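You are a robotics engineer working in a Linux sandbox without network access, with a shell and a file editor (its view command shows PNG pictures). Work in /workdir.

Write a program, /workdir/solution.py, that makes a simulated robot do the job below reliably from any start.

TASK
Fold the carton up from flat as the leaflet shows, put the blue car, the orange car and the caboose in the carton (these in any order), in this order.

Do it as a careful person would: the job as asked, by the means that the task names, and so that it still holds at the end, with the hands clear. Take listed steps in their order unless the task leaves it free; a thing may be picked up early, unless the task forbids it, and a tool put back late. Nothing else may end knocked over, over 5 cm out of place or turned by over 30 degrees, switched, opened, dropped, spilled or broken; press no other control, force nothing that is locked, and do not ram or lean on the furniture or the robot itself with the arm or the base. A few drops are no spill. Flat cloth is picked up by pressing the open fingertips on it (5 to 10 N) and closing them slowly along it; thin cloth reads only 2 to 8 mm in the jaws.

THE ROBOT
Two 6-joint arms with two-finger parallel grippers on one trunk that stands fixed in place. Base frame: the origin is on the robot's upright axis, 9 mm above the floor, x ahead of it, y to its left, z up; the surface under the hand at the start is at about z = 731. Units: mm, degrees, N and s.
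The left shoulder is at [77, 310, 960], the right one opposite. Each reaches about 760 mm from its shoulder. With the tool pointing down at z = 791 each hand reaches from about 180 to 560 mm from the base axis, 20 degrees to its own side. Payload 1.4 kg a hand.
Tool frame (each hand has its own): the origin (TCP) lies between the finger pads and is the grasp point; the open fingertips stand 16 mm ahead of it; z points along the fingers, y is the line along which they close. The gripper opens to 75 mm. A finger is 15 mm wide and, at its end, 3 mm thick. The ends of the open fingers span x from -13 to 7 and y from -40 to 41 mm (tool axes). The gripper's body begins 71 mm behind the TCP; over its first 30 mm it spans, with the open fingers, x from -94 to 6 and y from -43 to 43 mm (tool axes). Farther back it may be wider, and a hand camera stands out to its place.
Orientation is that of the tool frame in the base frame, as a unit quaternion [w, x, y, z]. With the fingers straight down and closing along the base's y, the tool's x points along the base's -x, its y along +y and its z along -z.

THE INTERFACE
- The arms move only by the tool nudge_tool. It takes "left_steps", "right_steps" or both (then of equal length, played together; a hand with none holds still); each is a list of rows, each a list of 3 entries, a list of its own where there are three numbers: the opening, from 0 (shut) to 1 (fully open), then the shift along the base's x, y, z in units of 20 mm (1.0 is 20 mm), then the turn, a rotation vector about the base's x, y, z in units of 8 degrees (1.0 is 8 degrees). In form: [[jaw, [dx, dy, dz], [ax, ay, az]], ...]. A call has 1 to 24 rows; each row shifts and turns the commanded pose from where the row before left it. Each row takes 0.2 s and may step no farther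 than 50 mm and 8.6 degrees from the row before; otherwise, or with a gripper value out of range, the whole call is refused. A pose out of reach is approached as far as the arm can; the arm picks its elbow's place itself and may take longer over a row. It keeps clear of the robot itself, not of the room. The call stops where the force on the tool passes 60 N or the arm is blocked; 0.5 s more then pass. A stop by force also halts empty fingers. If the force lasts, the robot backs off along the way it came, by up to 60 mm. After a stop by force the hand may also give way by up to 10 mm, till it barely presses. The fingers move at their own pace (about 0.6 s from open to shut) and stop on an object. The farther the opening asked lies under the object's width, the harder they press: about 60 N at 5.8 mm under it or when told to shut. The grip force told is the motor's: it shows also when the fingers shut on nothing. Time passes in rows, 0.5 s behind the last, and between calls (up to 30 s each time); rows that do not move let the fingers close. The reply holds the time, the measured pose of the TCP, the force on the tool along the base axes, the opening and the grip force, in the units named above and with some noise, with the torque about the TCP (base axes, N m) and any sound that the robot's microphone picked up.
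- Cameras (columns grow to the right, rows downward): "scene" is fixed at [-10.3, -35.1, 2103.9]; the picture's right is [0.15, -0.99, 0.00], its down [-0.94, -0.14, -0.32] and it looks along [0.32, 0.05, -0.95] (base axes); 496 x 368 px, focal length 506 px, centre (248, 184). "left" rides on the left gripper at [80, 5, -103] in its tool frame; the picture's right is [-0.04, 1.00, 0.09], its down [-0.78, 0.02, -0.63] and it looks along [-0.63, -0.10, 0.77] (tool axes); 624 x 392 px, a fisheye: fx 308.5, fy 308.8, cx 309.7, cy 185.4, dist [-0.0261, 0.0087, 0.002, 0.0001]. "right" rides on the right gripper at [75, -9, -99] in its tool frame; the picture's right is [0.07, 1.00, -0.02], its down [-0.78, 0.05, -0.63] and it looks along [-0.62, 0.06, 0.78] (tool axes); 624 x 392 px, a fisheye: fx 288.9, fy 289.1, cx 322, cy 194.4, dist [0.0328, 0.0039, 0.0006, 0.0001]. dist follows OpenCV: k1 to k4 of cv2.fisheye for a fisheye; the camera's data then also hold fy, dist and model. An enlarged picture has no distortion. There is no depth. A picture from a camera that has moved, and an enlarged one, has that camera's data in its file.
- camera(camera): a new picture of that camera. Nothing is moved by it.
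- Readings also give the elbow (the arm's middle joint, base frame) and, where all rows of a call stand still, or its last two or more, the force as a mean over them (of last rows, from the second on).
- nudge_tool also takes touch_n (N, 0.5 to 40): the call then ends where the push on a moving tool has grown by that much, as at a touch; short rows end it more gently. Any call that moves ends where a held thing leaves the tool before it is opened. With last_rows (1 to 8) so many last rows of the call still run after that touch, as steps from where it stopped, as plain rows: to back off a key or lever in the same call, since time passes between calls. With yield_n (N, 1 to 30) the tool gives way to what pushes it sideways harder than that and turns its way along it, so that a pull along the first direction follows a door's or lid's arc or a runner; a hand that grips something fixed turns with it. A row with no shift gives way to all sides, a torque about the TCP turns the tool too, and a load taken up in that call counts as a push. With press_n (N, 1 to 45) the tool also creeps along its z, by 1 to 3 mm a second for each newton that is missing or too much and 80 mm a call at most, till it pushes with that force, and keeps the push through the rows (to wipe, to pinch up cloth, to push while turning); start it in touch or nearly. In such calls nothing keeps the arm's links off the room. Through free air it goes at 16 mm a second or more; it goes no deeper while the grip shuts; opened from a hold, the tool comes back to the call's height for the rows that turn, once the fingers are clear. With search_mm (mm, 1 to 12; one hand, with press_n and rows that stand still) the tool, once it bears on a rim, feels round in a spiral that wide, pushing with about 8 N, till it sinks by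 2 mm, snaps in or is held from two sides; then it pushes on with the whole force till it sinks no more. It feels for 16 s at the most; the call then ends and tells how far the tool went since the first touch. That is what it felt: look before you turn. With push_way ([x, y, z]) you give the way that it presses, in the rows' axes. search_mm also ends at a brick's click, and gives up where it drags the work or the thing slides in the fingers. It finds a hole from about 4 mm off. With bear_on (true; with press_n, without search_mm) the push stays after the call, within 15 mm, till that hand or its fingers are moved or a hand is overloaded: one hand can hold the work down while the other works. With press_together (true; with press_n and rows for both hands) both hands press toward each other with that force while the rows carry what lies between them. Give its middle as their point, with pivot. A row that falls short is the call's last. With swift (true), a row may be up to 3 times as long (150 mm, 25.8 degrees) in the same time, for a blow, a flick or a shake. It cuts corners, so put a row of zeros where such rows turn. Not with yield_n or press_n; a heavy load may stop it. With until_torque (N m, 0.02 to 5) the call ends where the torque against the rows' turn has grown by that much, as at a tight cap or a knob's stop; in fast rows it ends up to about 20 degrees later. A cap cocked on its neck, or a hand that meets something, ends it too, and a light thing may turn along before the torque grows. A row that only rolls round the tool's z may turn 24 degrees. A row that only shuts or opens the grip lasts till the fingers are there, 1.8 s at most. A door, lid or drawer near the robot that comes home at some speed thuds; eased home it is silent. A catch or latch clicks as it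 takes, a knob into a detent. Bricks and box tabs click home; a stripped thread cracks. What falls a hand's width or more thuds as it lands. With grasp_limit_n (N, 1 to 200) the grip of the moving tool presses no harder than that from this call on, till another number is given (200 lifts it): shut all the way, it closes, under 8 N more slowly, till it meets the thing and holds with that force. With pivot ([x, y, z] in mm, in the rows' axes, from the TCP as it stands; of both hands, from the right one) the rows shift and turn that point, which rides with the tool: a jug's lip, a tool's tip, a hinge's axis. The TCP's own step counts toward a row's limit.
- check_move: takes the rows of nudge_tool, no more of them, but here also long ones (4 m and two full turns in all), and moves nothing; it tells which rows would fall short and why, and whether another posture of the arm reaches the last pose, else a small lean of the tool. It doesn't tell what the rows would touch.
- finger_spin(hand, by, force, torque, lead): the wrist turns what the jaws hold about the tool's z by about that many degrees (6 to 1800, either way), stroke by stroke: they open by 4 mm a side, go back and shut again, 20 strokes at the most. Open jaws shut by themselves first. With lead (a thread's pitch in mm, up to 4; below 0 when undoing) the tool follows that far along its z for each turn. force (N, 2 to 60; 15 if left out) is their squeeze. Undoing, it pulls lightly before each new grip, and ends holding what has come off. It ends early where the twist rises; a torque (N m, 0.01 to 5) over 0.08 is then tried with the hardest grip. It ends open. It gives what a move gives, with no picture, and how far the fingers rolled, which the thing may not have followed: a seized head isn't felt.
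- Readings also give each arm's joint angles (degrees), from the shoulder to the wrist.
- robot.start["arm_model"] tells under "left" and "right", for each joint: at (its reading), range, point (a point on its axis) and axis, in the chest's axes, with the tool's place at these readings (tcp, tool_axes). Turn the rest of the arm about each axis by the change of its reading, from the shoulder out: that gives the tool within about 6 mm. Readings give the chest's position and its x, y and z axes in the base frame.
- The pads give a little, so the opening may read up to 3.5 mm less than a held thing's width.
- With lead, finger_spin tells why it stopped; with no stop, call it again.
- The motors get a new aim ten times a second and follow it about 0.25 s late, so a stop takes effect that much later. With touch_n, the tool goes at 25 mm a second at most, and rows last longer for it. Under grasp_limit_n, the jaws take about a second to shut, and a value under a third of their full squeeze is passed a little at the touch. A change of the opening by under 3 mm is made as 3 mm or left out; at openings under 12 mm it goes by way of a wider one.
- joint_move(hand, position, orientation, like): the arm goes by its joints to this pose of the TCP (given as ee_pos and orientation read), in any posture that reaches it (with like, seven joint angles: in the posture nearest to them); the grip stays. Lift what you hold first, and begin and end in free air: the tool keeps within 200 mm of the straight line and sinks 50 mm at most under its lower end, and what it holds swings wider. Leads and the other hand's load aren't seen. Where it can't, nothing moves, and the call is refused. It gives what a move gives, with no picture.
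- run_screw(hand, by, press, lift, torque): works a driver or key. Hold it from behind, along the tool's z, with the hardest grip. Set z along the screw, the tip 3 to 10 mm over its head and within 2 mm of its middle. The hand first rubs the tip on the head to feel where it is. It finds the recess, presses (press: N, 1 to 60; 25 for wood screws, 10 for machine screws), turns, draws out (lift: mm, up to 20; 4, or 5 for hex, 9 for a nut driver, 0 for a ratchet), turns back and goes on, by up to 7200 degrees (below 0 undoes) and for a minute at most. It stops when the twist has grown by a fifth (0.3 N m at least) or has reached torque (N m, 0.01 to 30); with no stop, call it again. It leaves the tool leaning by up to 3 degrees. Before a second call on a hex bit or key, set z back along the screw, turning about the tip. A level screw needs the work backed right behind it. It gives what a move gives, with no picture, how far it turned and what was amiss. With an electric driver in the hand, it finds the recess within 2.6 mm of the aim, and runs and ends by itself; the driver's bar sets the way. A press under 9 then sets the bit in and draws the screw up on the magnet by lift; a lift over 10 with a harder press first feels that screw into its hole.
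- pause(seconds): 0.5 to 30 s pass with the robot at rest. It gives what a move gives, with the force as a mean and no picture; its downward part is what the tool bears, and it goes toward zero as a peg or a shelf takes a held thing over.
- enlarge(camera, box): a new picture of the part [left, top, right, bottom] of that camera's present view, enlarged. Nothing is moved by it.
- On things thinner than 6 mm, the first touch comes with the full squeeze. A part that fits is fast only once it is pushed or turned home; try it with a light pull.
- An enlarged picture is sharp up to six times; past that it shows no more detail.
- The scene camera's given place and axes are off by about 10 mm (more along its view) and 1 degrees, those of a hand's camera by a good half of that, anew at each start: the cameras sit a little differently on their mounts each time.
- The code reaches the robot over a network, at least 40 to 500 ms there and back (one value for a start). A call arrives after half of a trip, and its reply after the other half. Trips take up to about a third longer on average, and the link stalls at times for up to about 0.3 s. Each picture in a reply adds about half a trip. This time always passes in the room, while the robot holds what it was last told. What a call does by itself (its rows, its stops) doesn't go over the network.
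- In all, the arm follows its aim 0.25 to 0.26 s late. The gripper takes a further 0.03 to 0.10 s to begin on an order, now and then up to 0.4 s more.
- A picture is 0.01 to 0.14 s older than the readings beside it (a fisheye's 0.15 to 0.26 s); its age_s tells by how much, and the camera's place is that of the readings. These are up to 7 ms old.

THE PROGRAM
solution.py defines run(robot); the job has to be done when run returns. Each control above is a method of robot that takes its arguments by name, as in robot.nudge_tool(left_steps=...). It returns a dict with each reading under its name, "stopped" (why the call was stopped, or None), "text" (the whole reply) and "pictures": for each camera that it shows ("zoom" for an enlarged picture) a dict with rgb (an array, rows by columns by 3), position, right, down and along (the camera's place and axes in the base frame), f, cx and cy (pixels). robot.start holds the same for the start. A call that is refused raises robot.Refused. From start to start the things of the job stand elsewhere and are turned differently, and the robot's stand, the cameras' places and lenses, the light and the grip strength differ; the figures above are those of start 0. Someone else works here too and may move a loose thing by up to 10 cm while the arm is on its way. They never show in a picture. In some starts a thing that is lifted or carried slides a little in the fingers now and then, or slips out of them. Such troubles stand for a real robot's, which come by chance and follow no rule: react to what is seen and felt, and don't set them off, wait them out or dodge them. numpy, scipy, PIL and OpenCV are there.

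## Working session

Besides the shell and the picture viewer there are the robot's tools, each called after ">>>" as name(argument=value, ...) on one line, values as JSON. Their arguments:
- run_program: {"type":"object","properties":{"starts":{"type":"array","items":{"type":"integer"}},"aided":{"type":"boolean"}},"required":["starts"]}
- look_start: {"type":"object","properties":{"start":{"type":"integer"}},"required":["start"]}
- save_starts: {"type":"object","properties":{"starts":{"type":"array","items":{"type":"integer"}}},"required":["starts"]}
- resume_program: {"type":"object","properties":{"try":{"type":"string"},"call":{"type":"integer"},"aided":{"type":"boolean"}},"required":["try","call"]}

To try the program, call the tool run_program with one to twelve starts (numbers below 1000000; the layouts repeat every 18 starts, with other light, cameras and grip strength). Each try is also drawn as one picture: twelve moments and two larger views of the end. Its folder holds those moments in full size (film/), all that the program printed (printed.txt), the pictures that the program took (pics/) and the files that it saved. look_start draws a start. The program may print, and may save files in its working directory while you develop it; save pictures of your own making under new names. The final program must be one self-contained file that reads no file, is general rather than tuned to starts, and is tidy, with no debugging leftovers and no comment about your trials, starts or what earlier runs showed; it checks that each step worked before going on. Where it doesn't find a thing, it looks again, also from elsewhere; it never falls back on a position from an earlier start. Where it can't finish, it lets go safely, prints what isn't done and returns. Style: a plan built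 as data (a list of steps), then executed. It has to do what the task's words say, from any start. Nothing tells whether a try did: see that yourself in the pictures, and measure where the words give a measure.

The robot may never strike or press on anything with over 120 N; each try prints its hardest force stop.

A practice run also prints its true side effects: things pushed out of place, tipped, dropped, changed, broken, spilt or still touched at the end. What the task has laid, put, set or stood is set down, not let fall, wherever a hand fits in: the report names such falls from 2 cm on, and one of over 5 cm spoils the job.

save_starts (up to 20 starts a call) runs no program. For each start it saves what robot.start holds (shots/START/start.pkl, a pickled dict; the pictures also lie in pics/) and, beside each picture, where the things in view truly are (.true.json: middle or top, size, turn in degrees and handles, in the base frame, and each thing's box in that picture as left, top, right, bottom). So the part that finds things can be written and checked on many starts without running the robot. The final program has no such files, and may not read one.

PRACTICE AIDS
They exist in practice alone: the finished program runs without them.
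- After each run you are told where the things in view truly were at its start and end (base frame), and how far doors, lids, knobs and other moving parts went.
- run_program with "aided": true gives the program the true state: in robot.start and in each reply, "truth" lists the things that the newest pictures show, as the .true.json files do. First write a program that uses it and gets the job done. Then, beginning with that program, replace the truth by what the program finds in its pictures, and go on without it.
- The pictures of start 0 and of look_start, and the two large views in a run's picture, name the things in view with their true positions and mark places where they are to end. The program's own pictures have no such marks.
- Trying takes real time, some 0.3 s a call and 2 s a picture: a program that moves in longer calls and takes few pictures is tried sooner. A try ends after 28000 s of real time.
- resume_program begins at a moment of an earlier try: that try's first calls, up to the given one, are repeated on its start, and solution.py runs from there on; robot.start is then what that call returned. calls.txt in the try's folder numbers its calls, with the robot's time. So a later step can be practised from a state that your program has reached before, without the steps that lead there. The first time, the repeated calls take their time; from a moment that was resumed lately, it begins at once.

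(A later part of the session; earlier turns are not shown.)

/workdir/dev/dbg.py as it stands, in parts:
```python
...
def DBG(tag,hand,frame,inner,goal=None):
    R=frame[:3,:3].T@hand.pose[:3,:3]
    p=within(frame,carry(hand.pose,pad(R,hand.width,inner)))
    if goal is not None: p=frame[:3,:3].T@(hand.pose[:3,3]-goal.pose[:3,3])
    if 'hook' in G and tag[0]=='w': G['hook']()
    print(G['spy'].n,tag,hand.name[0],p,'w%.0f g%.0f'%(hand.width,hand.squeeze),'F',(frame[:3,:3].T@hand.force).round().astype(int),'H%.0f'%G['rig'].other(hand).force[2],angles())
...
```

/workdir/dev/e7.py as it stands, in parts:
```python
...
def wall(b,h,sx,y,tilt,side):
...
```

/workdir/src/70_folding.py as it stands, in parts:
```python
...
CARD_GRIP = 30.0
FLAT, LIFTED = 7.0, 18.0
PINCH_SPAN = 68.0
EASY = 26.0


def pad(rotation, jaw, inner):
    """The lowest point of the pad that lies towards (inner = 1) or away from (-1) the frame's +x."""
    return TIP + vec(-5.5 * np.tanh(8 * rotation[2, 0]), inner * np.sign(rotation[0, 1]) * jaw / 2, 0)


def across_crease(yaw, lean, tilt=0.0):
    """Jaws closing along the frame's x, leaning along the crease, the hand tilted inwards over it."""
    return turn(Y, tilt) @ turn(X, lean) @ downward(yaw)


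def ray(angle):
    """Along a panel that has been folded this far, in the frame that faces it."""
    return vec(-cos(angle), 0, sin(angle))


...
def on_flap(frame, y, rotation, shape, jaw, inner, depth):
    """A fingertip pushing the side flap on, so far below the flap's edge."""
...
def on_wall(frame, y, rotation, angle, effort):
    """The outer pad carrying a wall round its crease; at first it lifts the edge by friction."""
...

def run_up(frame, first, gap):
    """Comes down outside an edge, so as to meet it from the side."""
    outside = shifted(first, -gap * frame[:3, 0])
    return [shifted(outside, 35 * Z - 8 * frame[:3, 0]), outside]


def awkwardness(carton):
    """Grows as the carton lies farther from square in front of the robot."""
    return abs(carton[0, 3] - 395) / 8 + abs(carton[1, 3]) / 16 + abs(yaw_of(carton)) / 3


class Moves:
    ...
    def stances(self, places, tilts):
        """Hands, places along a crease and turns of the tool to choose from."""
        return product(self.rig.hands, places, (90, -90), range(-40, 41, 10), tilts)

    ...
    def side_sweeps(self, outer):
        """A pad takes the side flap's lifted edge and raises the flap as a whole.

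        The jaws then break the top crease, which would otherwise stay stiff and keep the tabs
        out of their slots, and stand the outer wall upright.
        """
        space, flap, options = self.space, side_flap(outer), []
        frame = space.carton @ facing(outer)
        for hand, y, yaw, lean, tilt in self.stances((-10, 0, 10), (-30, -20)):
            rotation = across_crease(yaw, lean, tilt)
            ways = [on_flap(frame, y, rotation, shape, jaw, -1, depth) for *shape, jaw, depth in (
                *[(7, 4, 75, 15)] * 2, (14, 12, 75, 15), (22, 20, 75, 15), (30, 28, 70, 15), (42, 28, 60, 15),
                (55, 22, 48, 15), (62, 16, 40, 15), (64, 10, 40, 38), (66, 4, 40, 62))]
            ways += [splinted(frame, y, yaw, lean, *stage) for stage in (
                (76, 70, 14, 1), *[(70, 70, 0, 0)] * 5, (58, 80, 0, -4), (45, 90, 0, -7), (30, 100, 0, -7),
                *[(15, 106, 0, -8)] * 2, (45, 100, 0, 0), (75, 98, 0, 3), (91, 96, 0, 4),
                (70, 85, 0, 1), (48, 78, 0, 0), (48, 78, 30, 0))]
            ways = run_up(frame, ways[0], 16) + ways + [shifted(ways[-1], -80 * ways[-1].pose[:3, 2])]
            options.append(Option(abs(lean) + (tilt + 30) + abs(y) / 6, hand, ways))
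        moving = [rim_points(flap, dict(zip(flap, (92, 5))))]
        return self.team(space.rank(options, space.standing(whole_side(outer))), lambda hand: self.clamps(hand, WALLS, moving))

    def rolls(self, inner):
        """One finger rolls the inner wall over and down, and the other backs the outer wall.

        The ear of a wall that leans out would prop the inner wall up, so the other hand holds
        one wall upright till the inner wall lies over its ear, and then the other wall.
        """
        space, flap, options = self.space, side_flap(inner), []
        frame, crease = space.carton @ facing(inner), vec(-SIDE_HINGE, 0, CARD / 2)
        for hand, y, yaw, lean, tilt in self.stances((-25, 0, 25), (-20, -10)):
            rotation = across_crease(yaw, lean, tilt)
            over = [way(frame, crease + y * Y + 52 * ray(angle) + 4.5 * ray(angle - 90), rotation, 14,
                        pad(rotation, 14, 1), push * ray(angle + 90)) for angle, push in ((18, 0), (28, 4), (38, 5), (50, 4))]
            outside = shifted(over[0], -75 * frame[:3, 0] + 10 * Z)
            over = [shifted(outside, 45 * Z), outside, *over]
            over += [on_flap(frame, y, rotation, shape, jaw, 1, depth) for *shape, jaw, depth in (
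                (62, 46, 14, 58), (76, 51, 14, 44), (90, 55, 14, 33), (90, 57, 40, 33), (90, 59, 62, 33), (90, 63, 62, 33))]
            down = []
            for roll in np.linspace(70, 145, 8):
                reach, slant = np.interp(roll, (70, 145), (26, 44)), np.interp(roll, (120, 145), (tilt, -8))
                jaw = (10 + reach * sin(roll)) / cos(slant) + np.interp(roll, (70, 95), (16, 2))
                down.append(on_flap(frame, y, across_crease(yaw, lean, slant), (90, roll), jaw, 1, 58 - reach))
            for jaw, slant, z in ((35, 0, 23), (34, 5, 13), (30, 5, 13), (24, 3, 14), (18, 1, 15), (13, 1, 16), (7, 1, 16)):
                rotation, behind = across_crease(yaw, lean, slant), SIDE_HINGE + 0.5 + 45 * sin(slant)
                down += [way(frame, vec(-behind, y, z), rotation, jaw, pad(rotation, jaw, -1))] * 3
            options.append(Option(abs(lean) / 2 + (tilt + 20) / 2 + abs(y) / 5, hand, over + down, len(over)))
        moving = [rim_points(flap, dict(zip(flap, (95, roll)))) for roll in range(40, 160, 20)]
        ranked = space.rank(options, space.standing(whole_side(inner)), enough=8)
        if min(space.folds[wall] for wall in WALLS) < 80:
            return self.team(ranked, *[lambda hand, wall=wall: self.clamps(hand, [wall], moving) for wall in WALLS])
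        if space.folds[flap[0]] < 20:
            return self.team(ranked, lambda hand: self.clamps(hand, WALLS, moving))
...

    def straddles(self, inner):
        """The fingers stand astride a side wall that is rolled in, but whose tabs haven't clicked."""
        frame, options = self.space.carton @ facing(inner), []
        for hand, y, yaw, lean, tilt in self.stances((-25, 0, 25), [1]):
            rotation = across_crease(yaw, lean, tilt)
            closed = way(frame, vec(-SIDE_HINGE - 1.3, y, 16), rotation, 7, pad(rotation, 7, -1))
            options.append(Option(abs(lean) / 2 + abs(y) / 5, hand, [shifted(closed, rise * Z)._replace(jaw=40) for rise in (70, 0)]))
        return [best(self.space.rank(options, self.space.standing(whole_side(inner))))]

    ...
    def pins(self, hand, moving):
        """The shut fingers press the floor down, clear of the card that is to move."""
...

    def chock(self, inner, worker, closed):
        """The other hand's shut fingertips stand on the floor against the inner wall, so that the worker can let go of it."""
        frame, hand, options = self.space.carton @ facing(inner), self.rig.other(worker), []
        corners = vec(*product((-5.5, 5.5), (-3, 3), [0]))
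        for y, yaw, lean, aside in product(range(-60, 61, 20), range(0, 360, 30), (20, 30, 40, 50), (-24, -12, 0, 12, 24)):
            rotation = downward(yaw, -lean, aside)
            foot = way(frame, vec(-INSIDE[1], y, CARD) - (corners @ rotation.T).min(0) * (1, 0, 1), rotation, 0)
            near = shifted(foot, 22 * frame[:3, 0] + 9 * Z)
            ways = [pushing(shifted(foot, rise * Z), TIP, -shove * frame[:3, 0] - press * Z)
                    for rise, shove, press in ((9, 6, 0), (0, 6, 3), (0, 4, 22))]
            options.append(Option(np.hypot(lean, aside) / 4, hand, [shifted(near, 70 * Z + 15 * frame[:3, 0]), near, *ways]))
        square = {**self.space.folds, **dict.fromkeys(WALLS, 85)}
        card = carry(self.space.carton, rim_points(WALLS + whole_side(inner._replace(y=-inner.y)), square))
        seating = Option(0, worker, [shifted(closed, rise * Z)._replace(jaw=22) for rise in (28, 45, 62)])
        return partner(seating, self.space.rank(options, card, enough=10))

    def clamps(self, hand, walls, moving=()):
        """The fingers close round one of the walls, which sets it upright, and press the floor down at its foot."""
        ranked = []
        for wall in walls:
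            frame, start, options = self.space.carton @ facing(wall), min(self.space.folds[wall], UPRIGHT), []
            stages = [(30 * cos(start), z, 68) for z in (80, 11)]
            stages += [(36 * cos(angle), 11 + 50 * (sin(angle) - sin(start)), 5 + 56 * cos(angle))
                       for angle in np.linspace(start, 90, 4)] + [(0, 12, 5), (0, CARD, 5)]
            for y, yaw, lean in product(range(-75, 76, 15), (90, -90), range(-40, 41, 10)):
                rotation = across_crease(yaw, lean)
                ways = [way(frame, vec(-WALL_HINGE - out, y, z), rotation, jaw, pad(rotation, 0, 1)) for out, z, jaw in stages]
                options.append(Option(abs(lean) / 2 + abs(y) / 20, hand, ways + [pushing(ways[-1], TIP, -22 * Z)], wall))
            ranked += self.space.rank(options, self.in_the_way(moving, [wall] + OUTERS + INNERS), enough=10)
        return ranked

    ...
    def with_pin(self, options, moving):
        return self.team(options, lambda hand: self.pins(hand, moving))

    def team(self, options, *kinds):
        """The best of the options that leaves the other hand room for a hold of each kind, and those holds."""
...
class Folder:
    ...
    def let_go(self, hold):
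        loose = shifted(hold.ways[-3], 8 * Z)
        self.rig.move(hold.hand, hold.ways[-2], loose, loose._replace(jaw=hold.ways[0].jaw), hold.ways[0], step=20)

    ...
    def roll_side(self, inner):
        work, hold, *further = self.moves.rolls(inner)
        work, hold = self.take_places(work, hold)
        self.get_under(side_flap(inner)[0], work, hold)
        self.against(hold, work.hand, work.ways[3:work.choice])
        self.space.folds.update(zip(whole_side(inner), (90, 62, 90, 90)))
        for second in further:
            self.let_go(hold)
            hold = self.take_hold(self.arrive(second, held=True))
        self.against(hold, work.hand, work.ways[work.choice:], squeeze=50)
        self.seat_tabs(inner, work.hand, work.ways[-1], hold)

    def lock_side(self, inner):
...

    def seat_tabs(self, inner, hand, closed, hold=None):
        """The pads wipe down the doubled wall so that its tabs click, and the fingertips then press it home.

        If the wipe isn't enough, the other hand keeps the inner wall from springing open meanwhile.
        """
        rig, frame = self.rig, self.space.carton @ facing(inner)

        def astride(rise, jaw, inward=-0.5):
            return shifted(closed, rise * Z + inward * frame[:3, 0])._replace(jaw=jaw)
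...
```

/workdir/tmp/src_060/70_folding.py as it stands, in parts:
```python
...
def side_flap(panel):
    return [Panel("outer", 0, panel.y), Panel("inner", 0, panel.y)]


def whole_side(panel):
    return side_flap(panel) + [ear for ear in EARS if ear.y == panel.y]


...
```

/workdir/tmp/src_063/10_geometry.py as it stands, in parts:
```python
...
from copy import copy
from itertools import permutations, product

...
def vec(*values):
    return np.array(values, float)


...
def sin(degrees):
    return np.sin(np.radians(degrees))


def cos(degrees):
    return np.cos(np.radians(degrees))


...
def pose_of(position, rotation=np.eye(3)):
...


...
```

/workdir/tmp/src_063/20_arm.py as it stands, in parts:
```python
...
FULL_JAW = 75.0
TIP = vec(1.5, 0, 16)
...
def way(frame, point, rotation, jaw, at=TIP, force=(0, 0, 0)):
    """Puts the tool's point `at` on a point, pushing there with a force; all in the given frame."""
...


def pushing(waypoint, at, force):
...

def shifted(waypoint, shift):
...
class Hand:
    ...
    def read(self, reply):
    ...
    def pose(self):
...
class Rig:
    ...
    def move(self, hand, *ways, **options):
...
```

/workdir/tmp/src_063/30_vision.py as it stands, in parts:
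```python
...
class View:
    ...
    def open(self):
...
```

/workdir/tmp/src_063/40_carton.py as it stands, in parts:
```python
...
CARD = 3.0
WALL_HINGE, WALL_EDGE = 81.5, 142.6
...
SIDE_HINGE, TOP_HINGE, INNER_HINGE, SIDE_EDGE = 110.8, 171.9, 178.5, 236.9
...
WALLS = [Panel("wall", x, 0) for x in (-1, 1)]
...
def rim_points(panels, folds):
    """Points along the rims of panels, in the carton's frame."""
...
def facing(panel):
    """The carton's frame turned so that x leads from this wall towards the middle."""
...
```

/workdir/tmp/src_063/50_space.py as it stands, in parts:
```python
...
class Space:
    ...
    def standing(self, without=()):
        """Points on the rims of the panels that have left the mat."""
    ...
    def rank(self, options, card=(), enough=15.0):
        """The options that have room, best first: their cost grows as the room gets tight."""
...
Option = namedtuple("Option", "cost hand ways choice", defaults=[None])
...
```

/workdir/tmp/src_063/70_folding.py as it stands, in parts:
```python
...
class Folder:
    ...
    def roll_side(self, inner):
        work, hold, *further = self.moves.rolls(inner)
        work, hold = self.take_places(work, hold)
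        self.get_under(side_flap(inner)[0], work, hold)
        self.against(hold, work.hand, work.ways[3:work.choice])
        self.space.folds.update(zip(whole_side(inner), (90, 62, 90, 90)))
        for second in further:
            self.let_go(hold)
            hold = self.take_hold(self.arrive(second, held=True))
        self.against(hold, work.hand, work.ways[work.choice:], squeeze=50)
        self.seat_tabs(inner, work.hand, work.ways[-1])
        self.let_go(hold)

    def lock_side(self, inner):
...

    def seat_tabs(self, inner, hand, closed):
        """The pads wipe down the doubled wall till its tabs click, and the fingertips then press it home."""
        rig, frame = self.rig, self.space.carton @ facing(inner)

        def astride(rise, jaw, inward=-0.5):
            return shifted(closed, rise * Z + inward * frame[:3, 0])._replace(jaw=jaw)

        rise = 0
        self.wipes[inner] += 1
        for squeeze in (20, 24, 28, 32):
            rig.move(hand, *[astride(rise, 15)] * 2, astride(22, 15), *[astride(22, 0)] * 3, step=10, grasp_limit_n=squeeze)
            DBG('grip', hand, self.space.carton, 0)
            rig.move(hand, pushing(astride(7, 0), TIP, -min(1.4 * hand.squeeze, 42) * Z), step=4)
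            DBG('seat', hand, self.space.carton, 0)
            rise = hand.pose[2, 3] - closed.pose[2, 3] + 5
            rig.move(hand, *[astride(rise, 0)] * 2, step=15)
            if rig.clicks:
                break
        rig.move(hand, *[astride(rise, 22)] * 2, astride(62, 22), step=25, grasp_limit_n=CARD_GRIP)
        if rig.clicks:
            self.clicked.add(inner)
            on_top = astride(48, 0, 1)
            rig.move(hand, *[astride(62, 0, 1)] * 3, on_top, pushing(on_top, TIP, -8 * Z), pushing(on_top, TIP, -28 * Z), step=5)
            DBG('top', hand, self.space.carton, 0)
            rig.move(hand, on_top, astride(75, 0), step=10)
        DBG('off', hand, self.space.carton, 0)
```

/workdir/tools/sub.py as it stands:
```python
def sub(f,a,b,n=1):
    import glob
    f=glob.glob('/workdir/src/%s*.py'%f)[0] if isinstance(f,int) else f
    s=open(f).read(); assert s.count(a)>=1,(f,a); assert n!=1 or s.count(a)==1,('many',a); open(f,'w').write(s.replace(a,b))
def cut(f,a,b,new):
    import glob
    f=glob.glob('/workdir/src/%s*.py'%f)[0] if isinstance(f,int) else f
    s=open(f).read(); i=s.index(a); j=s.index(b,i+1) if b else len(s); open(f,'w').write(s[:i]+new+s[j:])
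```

>>> resume_program(try="064_start13", call=474, aided=true)

```text
start 13: the program ran to its end; ended at 956 s after 34 calls; force stops 0; side effects: the hand isn't clear of stock box; picture: runs/067_start13/film.png
truly, at the start (base frame, mm): carton middle [459.0, 112.0, 752.0], turned -98.0 degrees; blue car middle [526.0, -154.0, 775.0], turned 5.0 degrees; carton inside top [463.0, 112.0, 754.0], turned -98.0 degrees; orange car middle [497.0, -239.0, 776.0], turned 0.0 degrees; caboose middle [529.0, 404.0, 778.0], turned -22.0 degrees; carton left front ear middle [369.0, 271.0, 752.0], turned to 0.0 degrees (shut 90.0, open 0.0); carton front wall middle [348.0, 128.0, 752.0], turned to 0.0 degrees (shut 90.0, open 0.0); carton right front ear middle [330.0, -16.0, 752.0], turned to 0.0 degrees (shut 90.0, open 0.0); carton right inner wall middle [431.0, -94.0, 752.0], turned to 0.0 degrees (shut 90.0, open 0.0); carton right wall top middle [435.0, -61.0, 752.0], turned to 0.0 degrees (shut 90.0, open 0.0); carton left outer wall middle [479.0, 253.0, 752.0], turned to 0.0 degrees (shut 90.0, open 0.0); carton right outer wall middle [440.0, -28.0, 752.0], turned to 0.0 degrees (shut 90.0, open 0.0); stock box kit board middle [460.0, 118.0, 746.0], turned -81.0 degrees; carton left wall top middle [483.0, 286.0, 752.0], turned to 0.0 degrees (shut 90.0, open 0.0); carton left inner wall middle [488.0, 319.0, 752.0], turned to 0.0 degrees (shut 90.0, open 0.0); carton right back ear middle [549.0, -46.0, 752.0], turned to 0.0 degrees (shut 90.0, open 0.0)
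truly, at the end (base frame, mm): carton middle [401.0, 162.0, 752.0], turned -90.0 degrees; blue car middle [527.0, -154.0, 775.0], turned 5.0 degrees; carton inside top [405.0, 162.0, 754.0], turned -90.0 degrees; orange car middle [498.0, -239.0, 776.0], turned 0.0 degrees; caboose middle [529.0, 404.0, 778.0], turned -22.0 degrees; carton right front ear middle [353.0, 55.0, 785.0], turned to 89.7 degrees (shut 90.0, open 0.0); carton left wall top middle [402.0, 270.0, 815.0], turned to 69.8 degrees (shut 90.0, open 0.0); carton right inner wall middle [400.0, 58.0, 785.0], turned to 105.0 degrees (shut 90.0, open 0.0); carton right outer wall middle [400.0, 51.0, 783.0], turned to 89.7 degrees (shut 90.0, open 0.0); carton front wall middle [317.0, 163.0, 783.0], turned to 85.2 degrees (shut 90.0, open 0.0); carton right wall top middle [400.0, 55.0, 814.0], turned to 74.1 degrees (shut 90.0, open 0.0); carton left front ear middle [355.0, 270.0, 785.0], turned to 89.6 degrees (shut 90.0, open 0.0); carton left inner wall middle [402.0, 265.0, 786.0], turned to 106.7 degrees (shut 90.0, open 0.0); carton left outer wall middle [402.0, 273.0, 783.0], turned to 89.7 degrees (shut 90.0, open 0.0); carton right back ear middle [447.0, 54.0, 785.0], turned to 89.7 degrees (shut 90.0, open 0.0); stock box kit board middle [460.0, 118.0, 746.0], turned -81.0 degrees
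truly, parts that move: carton left front ear turns from 90 (shut) to 0 (open) degrees: 0 at the start, 0 to 89.7 on the way, 89.6 at the end; carton front wall turns from 90 (shut) to 0 (open) degrees: 0 at the start, 0 to 85.5 on the way, 85.2 at the end; carton right front ear turns from 90 (shut) to 0 (open) degrees: 0 at the start, 0 to 89.7 on the way, 89.7 at the end; carton right inner wall turns from 90 (shut) to 0 (open) degrees: 0 at the start, 0 to 108 on the way, 105 at the end; carton right wall top turns from 90 (shut) to 0 (open) degrees: 0 at the start, 0 to 74.1 on the way, 74.1 at the end; carton left outer wall turns from 90 (shut) to 0 (open) degrees: 0 at the start, 0 to 90 on the way, 89.7 at the end; carton right outer wall turns from 90 (shut) to 0 (open) degrees: 0 at the start, 0 to 89.8 on the way, 89.7 at the end; carton left wall top turns from 90 (shut) to 0 (open) degrees: 0 at the start, 0 to 74.6 on the way, 69.8 at the end
```

```bash
cd /workdir && cut -c1-170 runs/067_start13/log.txt | tail -n +7 | sed -z 's/\n   heel/ heel/g'
```

```text
491 w9 l [ 1.4 -4.6 -1.4] w63 g0 F [-1  0  5] H29 lbe=89 lfe=89 liw=5 low=83 lwt=62 riw=108 rwt=71
  ! 492 stopped in row 24 (left hand): the held thing left the tool; the commanded pose is now the measured one
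493 w29 l [-0.5 -3.5 -4.1] w10 g29 F [ -5   0 -10] H39 fw=85 lbe=90 lfe=90 liw=110 low=90 lwt=69 riw=106 rwt=73
494 lean l [ 8.  -1.2 -0.8] w10 g5 F [-4 -1  0] H39 liw=108 lwt=70 rwt=74
496 z83 w10.5 l [ 1.4 -1.1  1.7] w10 g6 F [-1  1  9] H1 riw=105 c=(401, 162, 752, -90) heel [ 63.1 110.1  85.5]
497 z80 w10.6 l [ 1.3 -0.9  3.7] w11 g6 F [ 3 -1 16] H2  heel [ 63.3 110.3  83.8]
498 z77 w10.6 l [-0.1 -0.5  5.7] w11 g7 F [ 5 -1 18] H1  heel [ 62.  110.8  82.4]
499 z74 w10.8 l [-1.5 -1.2  6.7] w11 g6 F [ 5 -1 18] H2  heel [ 60.9 109.9  79.6]
500 z71 w10.9 l [-2.5 -1.2  7.9] w11 g8 F [ 7  0 19] H2  heel [ 59.9 109.9  77.7]
501 z68 w10.9 l [-3.2 -1.8  8.7] w11 g8 F [ 9  0 19] H2  heel [ 59.3 109.2  75.2]
502 z65 w10.9 l [-3.9 -1.2 10.4] w11 g8 F [ 8 -1 20] H1  heel [ 58.6 110.   73.9]
503 z62 w10.6 l [-4.1 -1.7 11.7] w11 g6 F [ 6 -1 23] H1 c=(401, 162, 753, -90) heel [ 58.5 109.3  71.9]
504 z59 w10.6 l [-4.3 -1.8 13.9] w11 g6 F [ 5  0 28] H1 c=(401, 162, 752, -90) heel [ 58.3 109.2  71.1]
505 z56 w10.6 l [-5.4 -0.8 13.9] w11 g7 F [-3  0 29] H0  heel [ 57.4 110.5  67.4]
506 z53 w10.6 l [-5.4 -1.  16.4] w11 g6 F [-5  1 33] H2 c=(401, 162, 753, -90) heel [ 57.5 110.   66.7]
508 off l [-45.  108.8  92.3] w24 g0 F [ 1  0 -3] H1 liw=107 c=(401, 162, 752, -90)
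```

```bash
cd /workdir; for r in 055_start0 058_start8 059* 060* 061* 062* 063_start0 063_start10; do for d in runs/$r; do f=$d/log.txt; [ -f $f ] || f=$d/printed.txt; grep -qE " seat " $f && echo "# $d" && grep -E "^[0-9]+ (seat|top|off) |click|^[0-9]+ grip . .* w[0-9]+ g" $f | sed 's/c=(.*//; s/ [lr][bf]e=[0-9]*//g; s/ [fb]w=[0-9]*//g; s/ H-\?[0-9]*//' | tr -s ' ' | cut -c1-100; done; done
```

```text
# runs/055_start0
278 grip l [ -0. 105.3 32.1] w12 g11 F [ 7 -3 -7] liw=106 lwt=70
279 seat l [ 0.8 107.8 16.3] w12 g10 F [ 0 -1 3] liw=107 lwt=69 
282 grip l [ 0.5 107.1 33.1] w9 g26 F [ 5 -1 0] liw=111
 ! 283 heard: click, click
283 seat l [ -3.1 110.6 21.5] w9 g27 F [ 4 -3 35] liw=101 lwt=80
285 off l [ 2.1 106.5 82. ] w24 g0 F [ 1 0 -3]
317 grip r [ -0.1 -106. 31.2] w12 g9 F [ 6 4 -6] riw=106 rwt=70
318 seat r [ -0.3 -106.5 24.4] w12 g11 F [ 0 -1 17] 
321 grip r [ -0.2 -106.9 29.4] w9 g17 F [10 7 -5] riw=111 rwt=69
 ! 322 heard: click, click
322 seat r [ -0.7 -108.2 21.4] w10 g20 F [-1 -1 26] riw=100 rwt=81
324 off r [ 2.3 -106.1 81.5] w24 g0 F [ 1 1 -2] riw=98
# runs/058_start8
232 grip l [3.5 0.4 0.8] w2 g33 F [-1 0 1] 
307 grip l [1.1 0.7 2.2] w2 g28 F [-2 1 2] 
379 grip l [ 0.6 107.3 34.9] w9 g16 F [ 5 -3 0] 
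 ! 380 heard: click, click
380 seat l [ -1.7 109.1 26.5] w9 g18 F [-1 -2 29] liw=100 lwt=80
383 top l [ 1.7 108.2 60.9] w0 g8 F [ 3 -1 23] liw=99
384 off l [ 2.3 108.4 88.2] w0 g7 F [ 1 0 -3] 
 ! 414 heard: click, click
417 grip r [ -0.2 -107.3 35.4] w9 g17 F [8 6 0] riw=99
418 seat r [ -2.4 -111. 25.6] w9 g17 F [-1 1 30] 
420 grip r [ 0.3 -107.2 35.8] w9 g32 F [9 6 0] 
421 seat r [ -3. -111.7 23.1] w9 g31 F [-2 0 42] 
423 grip r [ -0.8 -107.2 33.3] w9 g32 F [-5 -2 -2] 
424 seat r [ -3.6 -111.7 20.5] w9 g32 F [ 1 2 37] 
426 grip r [ -0.3 -107.8 33.6] w9 g34 F [-5 -3 -4] rwt=82 
427 seat r [ -4.6 -110.6 20.6] w9 g33 F [-4 -2 38] 
429 off r [ 0.7 -106.5 76. ] w22 g0 F [ 1 1 -3] riw=98
# runs/063_start0
127 grip l [ 1.2 -3.6 0.4] w2 g31 F [ 4 -5 4] 
378 grip l [ 1.6 107.3 35.6] w9 g31 F [ 3 -3 0] row=22 
 ! 379 heard: click, click
379 seat l [ -2.1 109.2 22.5] w9 g33 F [ 5 -2 42] liw=100 lwt=80
382 top l [ 1. 108.9 58.9] w0 g0 F [-3 1 20] liw=98 lwt=82
383 off l [ 2.6 108. 86.4] w0 g0 F [ 2 -1 -4] 
412 grip r [ 0.3 -106. 32. ] w9 g31 F [4 4 0] riw=113 rwt=67
 ! 413 heard: click, click
413 seat r [ -3.3 -109.1 19.5] w9 g33 F [ 4 3 43] riw=100 rwt=81
416 top r [ -3.5 -109.7 58.4] w0 g0 F [ 1 2 25] riw=98 rwt=82
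417 off r [ -1. -107. 85.1] w0 g0 F [ 1 1 -4] 
442 grip r [ 0.2 1.1 -1.3] w35 g12 F [ 4 -3 0] 
478 grip r [ 1.8 -0.3 1.3] w35 g13 F [ 1 -2 -1] 
583 grip l [2.1 1.2 0.7] w38 g15 F [-1 0 1] 
# runs/063_start10
134 grip l [ 5.8 -1.5 3.4] w2 g31 F [ 4 -4 3] 
532 grip l [ 3.9 -0.8 1.6] w2 g32 F [-4 4 3]-7 
603 grip l [ 3.6 -1.2 -0.7] w2 g31 F [-2 1 3] low=33 
 ! 665 heard: click, click
665 grip l [ 3.4 110.3 33.6] w9 g32 F [-7 0 1] liw=100 lwt=80
666 seat l [ 0.2 110. 23. ] w9 g34 F [ 4 -1 44] liw=88 lwt=93
669 top l [ 3.9 109.4 59.6] w0 g17 F [ 1 0 23] liw=86
670 off l [ 6.4 110.6 86.4] w0 g17 F [ 1 -1 -4] 
 ! 695 heard: click, click
696 grip r [ 4.3 -108. 29.2] w9 g16 F [ 8 10 0] 
697 seat r [ 0.6 -110.7 19.8] w9 g18 F [ 0 1 29] riw=96 rwt=85
700 top r [ 1.1 -108.2 55.9] w0 g24 F [ 1 1 28] riw=85 rwt=94
701 off r [ 4.2 -107.5 80.2] w0 g24 F [ 1 1 -3] 
725 grip r [-0.9 1.7 1.6] w35 g11 F [ 0 -2 3] 
760 grip l [-1.5 -0.3 3.3] w37 g15 F [ 2 10 0] 
793 grip r [-1.9 -1.6 2.4] w35 g11 F [0 1 2] 
```

```bash
cd /workdir && grep -n "ROLLED" src/*.py && python3 - <<'E'
exec(open('tools/sub.py').read())
cut(70,"    def chock(","    def clamps(","")
cut(70,"    def rolls(","    def straddles(",'''    def rolls(self, inner):
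        """One finger rolls the inner wall over and down, and the other backs the outer wall.

        The ear of a wall that leans out would prop the inner wall up, so the other hand holds
        one wall upright till the inner wall lies over its ear, and then the other wall.
        """
        space, flap, options = self.space, side_flap(inner), []
        frame, (upright, curl) = space.carton @ facing(inner), map(space.folds.get, flap)
        for hand, *stance in self.stances((-25, 0, 25), (-20, -10)):
            over = catching_flap(frame, *stance, upright) if curl > CURLED else mounting_flap(frame, *stance)
            y, _, lean, tilt = stance
            cost = abs(lean) / 2 + (tilt + 20) / 2 + abs(y) / 5
            options.append(Option(cost, hand, over + rolling_down(frame, *stance, curl), len(over)))
        moving = [rim_points(flap, dict(zip(flap, (95, roll)))) for roll in range(40, 160, 20)]
        ranked = space.rank(options, space.standing(whole_side(inner)), enough=8)
        holds = [partial(self.clamps, walls=[wall], moving=moving) for wall in WALLS]
        if min(space.folds[wall] for wall in WALLS) >= 80:
            holds = [partial(self.clamps, walls=WALLS, moving=moving)] * (upright < 20)
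        if not holds or curl > CURLED and upright >= 20:
            holds.insert(0, partial(self.pins, moving=moving))
        return self.team(ranked, *holds)

''')
sub(70,"def awkwardness(",'''def mounting_flap(frame, y, yaw, lean, tilt):
    """The inner finger ploughs the outer wall upright and rides over its top onto the inner wall."""
    rotation, crease = across_crease(yaw, lean, tilt), vec(-SIDE_HINGE, y, CARD / 2)
    ways = [way(frame, crease + 52 * ray(angle) + 4.5 * ray(angle - 90), rotation, 14, pad(rotation, 14, 1), push * ray(angle + 90))
            for angle, push in ((18, 0), (28, 4), (38, 5), (50, 4))]
    outside = shifted(ways[0], -75 * frame[:3, 0] + 10 * Z)
    ways += [on_flap(frame, y, rotation, shape, jaw, 1, depth) for *shape, jaw, depth in (
        (62, 46, 14, 58), (76, 51, 14, 44), (90, 55, 14, 33), (90, 57, 40, 33), (90, 59, 62, 33), (90, 63, 62, 33))]
    return [shifted(outside, 45 * Z), outside, *ways]


def catching_flap(frame, y, yaw, lean, tilt, upright):
    """The open jaws come down round a flap that has sprung back curled, and the outer pad stands it up."""
    frame = frame @ pose_of((WALL_HINGE - SIDE_HINGE) * X)
    ways = [on_wall(frame, y, across_crease(yaw, lean, tilt - np.interp(angle, (50, 90), (0, 15))), angle, 0.5)._replace(jaw=FULL_JAW)
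            for angle in np.linspace(max(16, upright - 5), 90, 8)]
    return run_up(frame, ways[0], 9, 60) + ways


def rolling_down(frame, y, yaw, lean, tilt, curl):
    """The inner finger rolls the inner wall down; the jaws rise a little as they close, to lift the tabs over the floor."""
    ways = []
    for roll in np.linspace(np.clip(curl, 70, 110), 145, 8):
        reach, slant = np.interp(roll, (70, 145), (26, 44)), np.interp(roll, (120, 145), (tilt, -8))
        jaw = (10 + reach * sin(roll)) / cos(slant) + np.interp(roll, (70, 95), (16, 2))
        ways.append(on_flap(frame, y, across_crease(yaw, lean, slant), (90, roll), jaw, 1, 58 - reach))
    for jaw, slant, z in ((35, 0, 23), (34, 5, 13), (30, 5, 13), (24, 3, 14), (18, 1, 15), (13, 1, 16), (7, 1, 16)):
        rotation, behind = across_crease(yaw, lean, slant), SIDE_HINGE + 0.5 + 45 * sin(slant)
        ways += [way(frame, vec(-behind, y, z), rotation, jaw, pad(rotation, jaw, -1))] * 3
    return ways


def awkwardness(''')
sub(70,"def run_up(frame, first, gap):","def run_up(frame, first, gap, height=35):")
sub(70,"shifted(outside, 35 * Z - 8 * frame[:3, 0]), outside]","shifted(outside, height * Z - 8 * frame[:3, 0]), outside]")
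sub(70,"FLAT, LIFTED = 7.0, 18.0","FLAT, LIFTED, CURLED = 7.0, 18.0, 70.0")
sub(70,"return self.team(options, lambda hand: self.pins(hand, moving))","return self.team(options, partial(self.pins, moving=moving))")
sub(70,"lambda hand: self.clamps(hand, WALLS, moving))","partial(self.clamps, walls=WALLS, moving=moving))")
sub(10,"from itertools","from functools import partial\nfrom itertools")
cut(70,"    def seat_tabs(",None,'''    def seat_tabs(self, inner, hand, closed):
        """The pads wipe down the doubled wall till its tabs click, and the fingertips then press it home.

        They have to slide on the outer wall to take the inner wall down, so the grip is light, and varied.
        """
        rig, frame = self.rig, self.space.carton @ facing(inner)

        def astride(rise, jaw, inward=-0.5):
            return shifted(closed, rise * Z + inward * frame[:3, 0])._replace(jaw=jaw)

        self.wipes[inner] += 1
        relieved = astride(0, 14)
        for jaw in WIPING_JAWS:
            rig.move(hand, *[relieved._replace(jaw=14)] * 2, *[astride(28, 14)] * 2, *[astride(28, jaw)] * 3, step=10, grasp_limit_n=50)
            DBG('grip', hand, self.space.carton, 0)
            rig.move(hand, pushing(astride(23, jaw), TIP, -46 * Z), step=4)
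            DBG('seat', hand, self.space.carton, 0)
            relieved = astride(hand.pose[2, 3] - closed.pose[2, 3] + 4, jaw)
            rig.move(hand, relieved, relieved, step=15)
            if rig.clicks:
                break
        rig.move(hand, *[relieved._replace(jaw=22)] * 2, astride(62, 22), step=25, grasp_limit_n=CARD_GRIP)
        if rig.clicks:
            self.clicked.add(inner)
            on_top = astride(48, 0, 3)
            rig.move(hand, *[astride(62, 0, 3)] * 3, on_top, *[pushing(on_top, TIP, -force * Z) for force in (8, 40)], step=5)
            DBG('top', hand, self.space.carton, 0)
            rig.move(hand, on_top, astride(75, 0), step=10)
        DBG('off', hand, self.space.carton, 0)


''')
sub(70,"        self.seat_tabs(inner, work.hand, work.ways[-1], hold)\n","        self.seat_tabs(inner, work.hand, work.ways[-1])\n        self.let_go(hold)\n")
sub(70,"PINCH_SPAN = 68.0\n","PINCH_SPAN = 68.0\nWIPING_JAWS = 8.0, 6.3, 8.9, 4.8\n")
E
diff tmp/src_063/70_folding.py src/70_folding.py | grep -n "def seat" ; sed -n '/def seat_tabs/,$p' tmp/src_063/70_folding.py; cat src/45_tracking.py
```

```text
src/45_tracking.py:4:ROLLED_IN = np.array([panel.kind in ("floor", "ear", "inner") for panel in PANELS])[RIMS.panel]
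src/45_tracking.py:5:ROLLED = 160.0
src/45_tracking.py:41:        if folds[inner] > ROLLED:
src/45_tracking.py:42:            likely &= ~(ROLLED_IN & (RIMS.point[:, 1] * inner.y > 0))
src/45_tracking.py:140:                return found - due / 2 - min(norm(angles - expected) / 8, 8 if expected[-1] > ROLLED else 2)
src/45_tracking.py:182:        rolled = [inner for inner in INNERS if self.folds[inner] > ROLLED and self.folds[side_flap(inner)[0]] > 70]
src/70_folding.py:204:        return self.straddles(inner) if self.space.folds[inner] > ROLLED else self.rolls(inner)
src/70_folding.py:482:        if self.space.folds[inner] > ROLLED:
src/80_job.py:28:        return any(self.space.folds[inner] > ROLLED for inner in INNERS)
src/80_job.py:41:        return (self.space.folds[inner] > ROLLED) * (1 if seated else 0.5)
    def seat_tabs(self, inner, hand, closed):
        """The pads wipe down the doubled wall till its tabs click, and the fingertips then press it home."""
        rig, frame = self.rig, self.space.carton @ facing(inner)

        def astride(rise, jaw, inward=-0.5):
            return shifted(closed, rise * Z + inward * frame[:3, 0])._replace(jaw=jaw)

        rise = 0
        self.wipes[inner] += 1
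        for squeeze in (20, 24, 28, 32):
            rig.move(hand, *[astride(rise, 15)] * 2, astride(22, 15), *[astride(22, 0)] * 3, step=10, grasp_limit_n=squeeze)
            DBG('grip', hand, self.space.carton, 0)
            rig.move(hand, pushing(astride(7, 0), TIP, -min(1.4 * hand.squeeze, 42) * Z), step=4)
            DBG('seat', hand, self.space.carton, 0)
            rise = hand.pose[2, 3] - closed.pose[2, 3] + 5
            rig.move(hand, *[astride(rise, 0)] * 2, step=15)
            if rig.clicks:
                break
        rig.move(hand, *[astride(rise, 22)] * 2, astride(62, 22), step=25, grasp_limit_n=CARD_GRIP)
        if rig.clicks:
            self.clicked.add(inner)
            on_top = astride(48, 0, 1)
            rig.move(hand, *[astride(62, 0, 1)] * 3, on_top, pushing(on_top, TIP, -8 * Z), pushing(on_top, TIP, -28 * Z), step=5)
            DBG('top', hand, self.space.carton, 0)
            rig.move(hand, on_top, astride(75, 0), step=10)
        DBG('off', hand, self.space.carton, 0)


# ---------------------------------------------------------------- following the carton in pictures

FLAT_BOUNDS = np.array([(flat_corners(panel).min(0), flat_corners(panel).max(0)) for panel in PANELS])[:, :, None, :2]
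ROLLED_IN = np.array([panel.kind in ("floor", "ear", "inner") for panel in PANELS])[RIMS.panel]
ROLLED = 160.0
FOLD_RANGES = {"wall": range(0, 97, 3), "ear": range(-12, 112, 4), "outer": range(0, 94, 6), "inner": range(0, 181, 6)}


def panel_poses(folds):
    return np.array([panel_pose(panel, folds) for panel in PANELS])


def folded(rims, poses):
    """The places, directions and face normals of rim points on the folded carton."""
    rotations, shifts = poses[rims.panel, :3, :3], poses[rims.panel, :3, 3]
    points, tangents = (np.einsum("nij,nj->ni", rotations, vectors) for vectors in (rims.point, rims.tangent))
    return points + shifts, tangents, rotations[..., 2] * rims.face[:, None]


def first_card(eye, targets, poses, own):
    """How far along each line from the eye to a target (which is at 1) it meets a panel other than its own."""
    eyes, ends = ((points - poses[:, None, :3, 3]) @ poses[:, :3, :3] for points in (eye, targets))
    shares = (CARD / 2 - eyes[..., 2]) / (ends[..., 2] - eyes[..., 2] + 1e-9)
    spots = (eyes + shares[..., None] * (ends - eyes))[..., :2]
    hits = ((spots > FLAT_BOUNDS[:, 0] - 1) & (spots < FLAT_BOUNDS[:, 1] + 1)).all(-1) & (shares > 0)
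    hits[own, np.arange(len(own))] = False
    return np.where(hits, shares, np.inf).min(0)


def showing_rims(eye, folds):
    """The rim points that an eye in the carton's frame sees as an edge from card to something darker."""
    poses = panel_poses(folds)
    points, tangents, normals = folded(RIMS, poses)
    sight = unit(eye - points)
    aside = np.cross(tangents, sight)
    turned = (sight * normals).sum(1) > 0.12
    flutes = (RIMS.kind > CREASE) & ((sight * np.cross(tangents, normals)).sum(1) > 0.35)
    slot = RIMS.kind == SLOT
    likely = (turned | flutes & ~slot & (points[:, 2] > 15)) & (norm(aside) > 0.4)
    for inner in INNERS:
        if folds[inner] > ROLLED:
            likely &= ~(ROLLED_IN & (RIMS.point[:, 1] * inner.y > 0))
    rims, places, aside = RIMS[likely], points[likely], unit(aside[likely])
    in_view = first_card(eye, places - aside + 4 * sight[likely], poses, rims.panel) > 1
    card_left, card_right = (np.isfinite(first_card(eye, places + k * aside, poses, rims.panel)) for k in (-5, 5))
    showing = in_view & (turned[likely] | card_left) & ((flutes | slot)[likely] | ~card_right)
    return rims[showing], places[showing], tangents[likely][showing]


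class Edges:
    """A picture's edges from card to something darker, sorted by the way they face."""

    def __init__(self, view):
        self.view, self.image = view, view.whiteness()
        slopes = [cv2.Sobel(blurred(self.image, 0.7), -1, *order) / -8 for order in ((1, 0), (0, 1))]
        crests = cv2.Canny(*[np.int16(1000 * slope) for slope in slopes], 45, 90, L2gradient=True) > 0
        heading = np.arctan2(slopes[1], slopes[0])
        self.distances = np.array([
            cv2.distanceTransform(np.uint8(~(crests & (np.cos(heading - k * np.pi / 4) > 0.78))), cv2.DIST_L2, 3)
            for k in range(8)])
        self.open = view.open()

    def nearness(self, points, normals, sigma):
        """1 where a point falls on an edge that faces its way, 0 far from one, NaN where it is hidden."""
        row, column = self.view.cells(points)
        heading = np.round(np.arctan2(normals[..., 1], normals[..., 0]) * 4 / np.pi).astype(int) % 8
        return np.where(self.open[row, column], np.exp(-(self.distances[heading, row, column] / sigma)**2 / 2), np.nan)

    def expected(self, carton, folds):
        """The rims that should show, their places in the carton's frame, and the way they face in the picture."""
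        rims, points, tangents = showing_rims(within(carton, self.view.pose[:3, 3]), folds)
        return rims, points, edge_frames(self.view, points, tangents, np.linalg.inv(carton) @ self.view.pose)[2]

    def tally(self, carton, folds, sigma):
        """For each panel, how much edge is found and how much should show; rims that overlap count once."""
        rims, points, normals = self.expected(carton, folds)
        fits = self.nearness(carry(carton, points), normals, sigma)
        seen = np.isfinite(fits)
        pixels = self.view.project(carry(carton, points[seen]))
        weights = 1 / np.exp(-cdist(pixels, pixels, "sqeuclidean") / 18).sum(1)
        return np.array([np.bincount(rims.panel[seen], amounts, len(PANELS)) for amounts in (weights * fits[seen], weights)])

    def search(self, carton, folds, span, swing, step):
        """The best place of the carton within span mm and swing degrees, and the evidence for it."""
        _, points, normals = self.expected(carton, folds)
        offsets, thin = np.arange(-span, span + 1, step), 1 + step // 4
        shifts, found = vec(*product(offsets, offsets, [0])), []
        for yaw in np.arange(-swing, swing + 0.1, step / 2):
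            places = carry(carton, points[::thin] @ turn(Z, yaw).T + shifts[:, None])
            scores = thin * np.nansum(self.nearness(places, normals[::thin], 1.5 + step / 2) - 0.4, -1) - norm(shifts) / 20
            found.append((scores.max(), *shifts[scores.argmax()], yaw))
        score, *place = max(found)
        return score, carton @ level_pose(*place)


class Match:
    """Lays the folded carton on a set of pictures; each hand may be a little off where it is thought to be."""

    def __init__(self, views, carton, folds):
        self.pictures = list(map(Edges, views))
        self.carton, self.folds = carton, dict(folds)
        self.tools = [view.hand.true_pose(view.joints) for view in views]
        self.mounts = [np.linalg.inv(tool) @ view.hand.camera_pose(view) for tool, view in zip(self.tools, views)]
        self.set_slips(np.zeros((len(views), 6)))

    def set_slips(self, slips):
        self.slips = slips
        for picture, tool, mount, slip in zip(self.pictures, self.tools, self.mounts, slips):
            picture.view.pose = nudged(tool, slip) @ mount

    def tally(self, folds, sigma, panels=PANELS):
        amounts = sum(picture.tally(self.carton, folds, sigma) for picture in self.pictures)
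        return amounts[:, list(map(PANELS.index, panels))].sum(1)

    def share(self, panels=PANELS):
        """The share of the edges that should show and do."""
        found, due = self.tally(self.folds, 2, panels)
        return found / max(due, 12)

    def evidence(self):
        found, due = self.tally(self.folds, 2)
        return found - due / 2

    def place(self, wide):
        self.set_slips(0 * self.slips)
        if wide:
            self.carton = max((picture.search(self.carton, self.folds, 128, 40, 8) for picture in self.pictures), key=first_of)[1]
        places = [picture.search(self.carton, self.folds, 21, 6, 3)[1] for picture in self.pictures]
        self.carton = nudged(places[0], np.mean([change_between(places[0], place) for place in places], 0))
        self.set_slips(np.array([change_between(tool, self.carton @ np.linalg.inv(place) @ tool)
                                 for tool, place in zip(self.tools, places)]))

    def scan(self, panels):
        """Tries all angles of these creases, coarsely and then finely."""
        expected = vec(*[self.folds[panel] for panel in panels])

        def ranked(choices, sigma):
            def score(angles):
                found, due = self.tally({**self.folds, **dict(zip(panels, angles))}, sigma)
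                return found - due / 2 - min(norm(angles - expected) / 8, 8 if expected[-1] > ROLLED else 2)
            return sorted(choices, key=score, reverse=True)

        choices = vec(*product(*[FOLD_RANGES[panel.kind] for panel in panels]))
        if len(panels) > 1 and self.share(panels) > 0.8:
            choices = choices[norm(choices - expected) < 25]
        if panels[0] in WALLS and self.held_square():
            choices = choices[choices[:, 0] > 70]
        coarse = ranked(choices, 5)[:2]
        steps = vec(*product((0, -2, 2, -4, 4), repeat=len(panels)))
        self.folds.update(zip(panels, ranked(np.vstack([angles + steps for angles in [expected, *coarse]]), 2.5)[0]))

    def refine(self, reaches, leeway):
        """Fits the carton's place and folds (known to about leeway mm and degrees) and the hands' slips to the edges."""
        self.folds.update(self.held_square())
        start, angles = self.carton, vec(*self.folds.values())
        play = [0.3 if panel in self.held_square() else leeway for panel in self.folds]
        spread = np.r_[leeway, leeway, leeway / 3, play, np.tile((4, 4, 3, 0.7, 0.7, 0.7), len(self.pictures))]
        values = np.r_[np.zeros(3 + len(angles)), self.slips.ravel()]

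        def adopt(trial):
            self.carton = start @ level_pose(*trial[:2], 0, trial[2])
            self.folds = dict(zip(self.folds, angles + trial[3:3 + len(angles)]))
            self.set_slips(trial[3 + len(angles):].reshape(-1, 6))
            return self.carton @ panel_poses(self.folds)

        def misses(trial):
            poses = adopt(trial)
            return np.concatenate([((view.project(folded(rims, poses)[0]) - found) * normals).sum(1)
                                   for view, rims, found, normals in pairs])

        for reach in reaches:
            pairs, poses = [], adopt(values)
            for picture in self.pictures:
                view, rims = picture.view, picture.expected(self.carton, self.folds)[0]
                found, normals, good = snap_to_edges(view, picture.image, *folded(rims, poses)[:2], view.pose, reach)
                pairs.append((view, rims[good], found[good], normals[good]))
            values = robust_fit(misses, values, spread, max(0.7, reach / 3))
        adopt(values)

    def held_square(self):
        """The creases that the rolled side walls hold at their final angles."""
        rolled = [inner for inner in INNERS if self.folds[inner] > ROLLED and self.folds[side_flap(inner)[0]] > 70]
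        panels = sum(map(whole_side, rolled), WALLS if len(rolled) == 2 else [])
        return {panel: 179.0 if panel in INNERS else 89.5 for panel in panels}

    def measure(self, wide):
        self.place(wide)
        self.refine((8, 4), 5)
        for _ in range(3):
            before = dict(self.folds)
            for panels in [[panel] for panel in WALLS + EARS if panel not in self.held_square()] + list(map(side_flap, OUTERS)):
                self.scan(panels)
            self.refine((6, 3, 2), 10)
            if max(abs(self.folds[panel] - before[panel]) for panel in before) < 8:
                break
```

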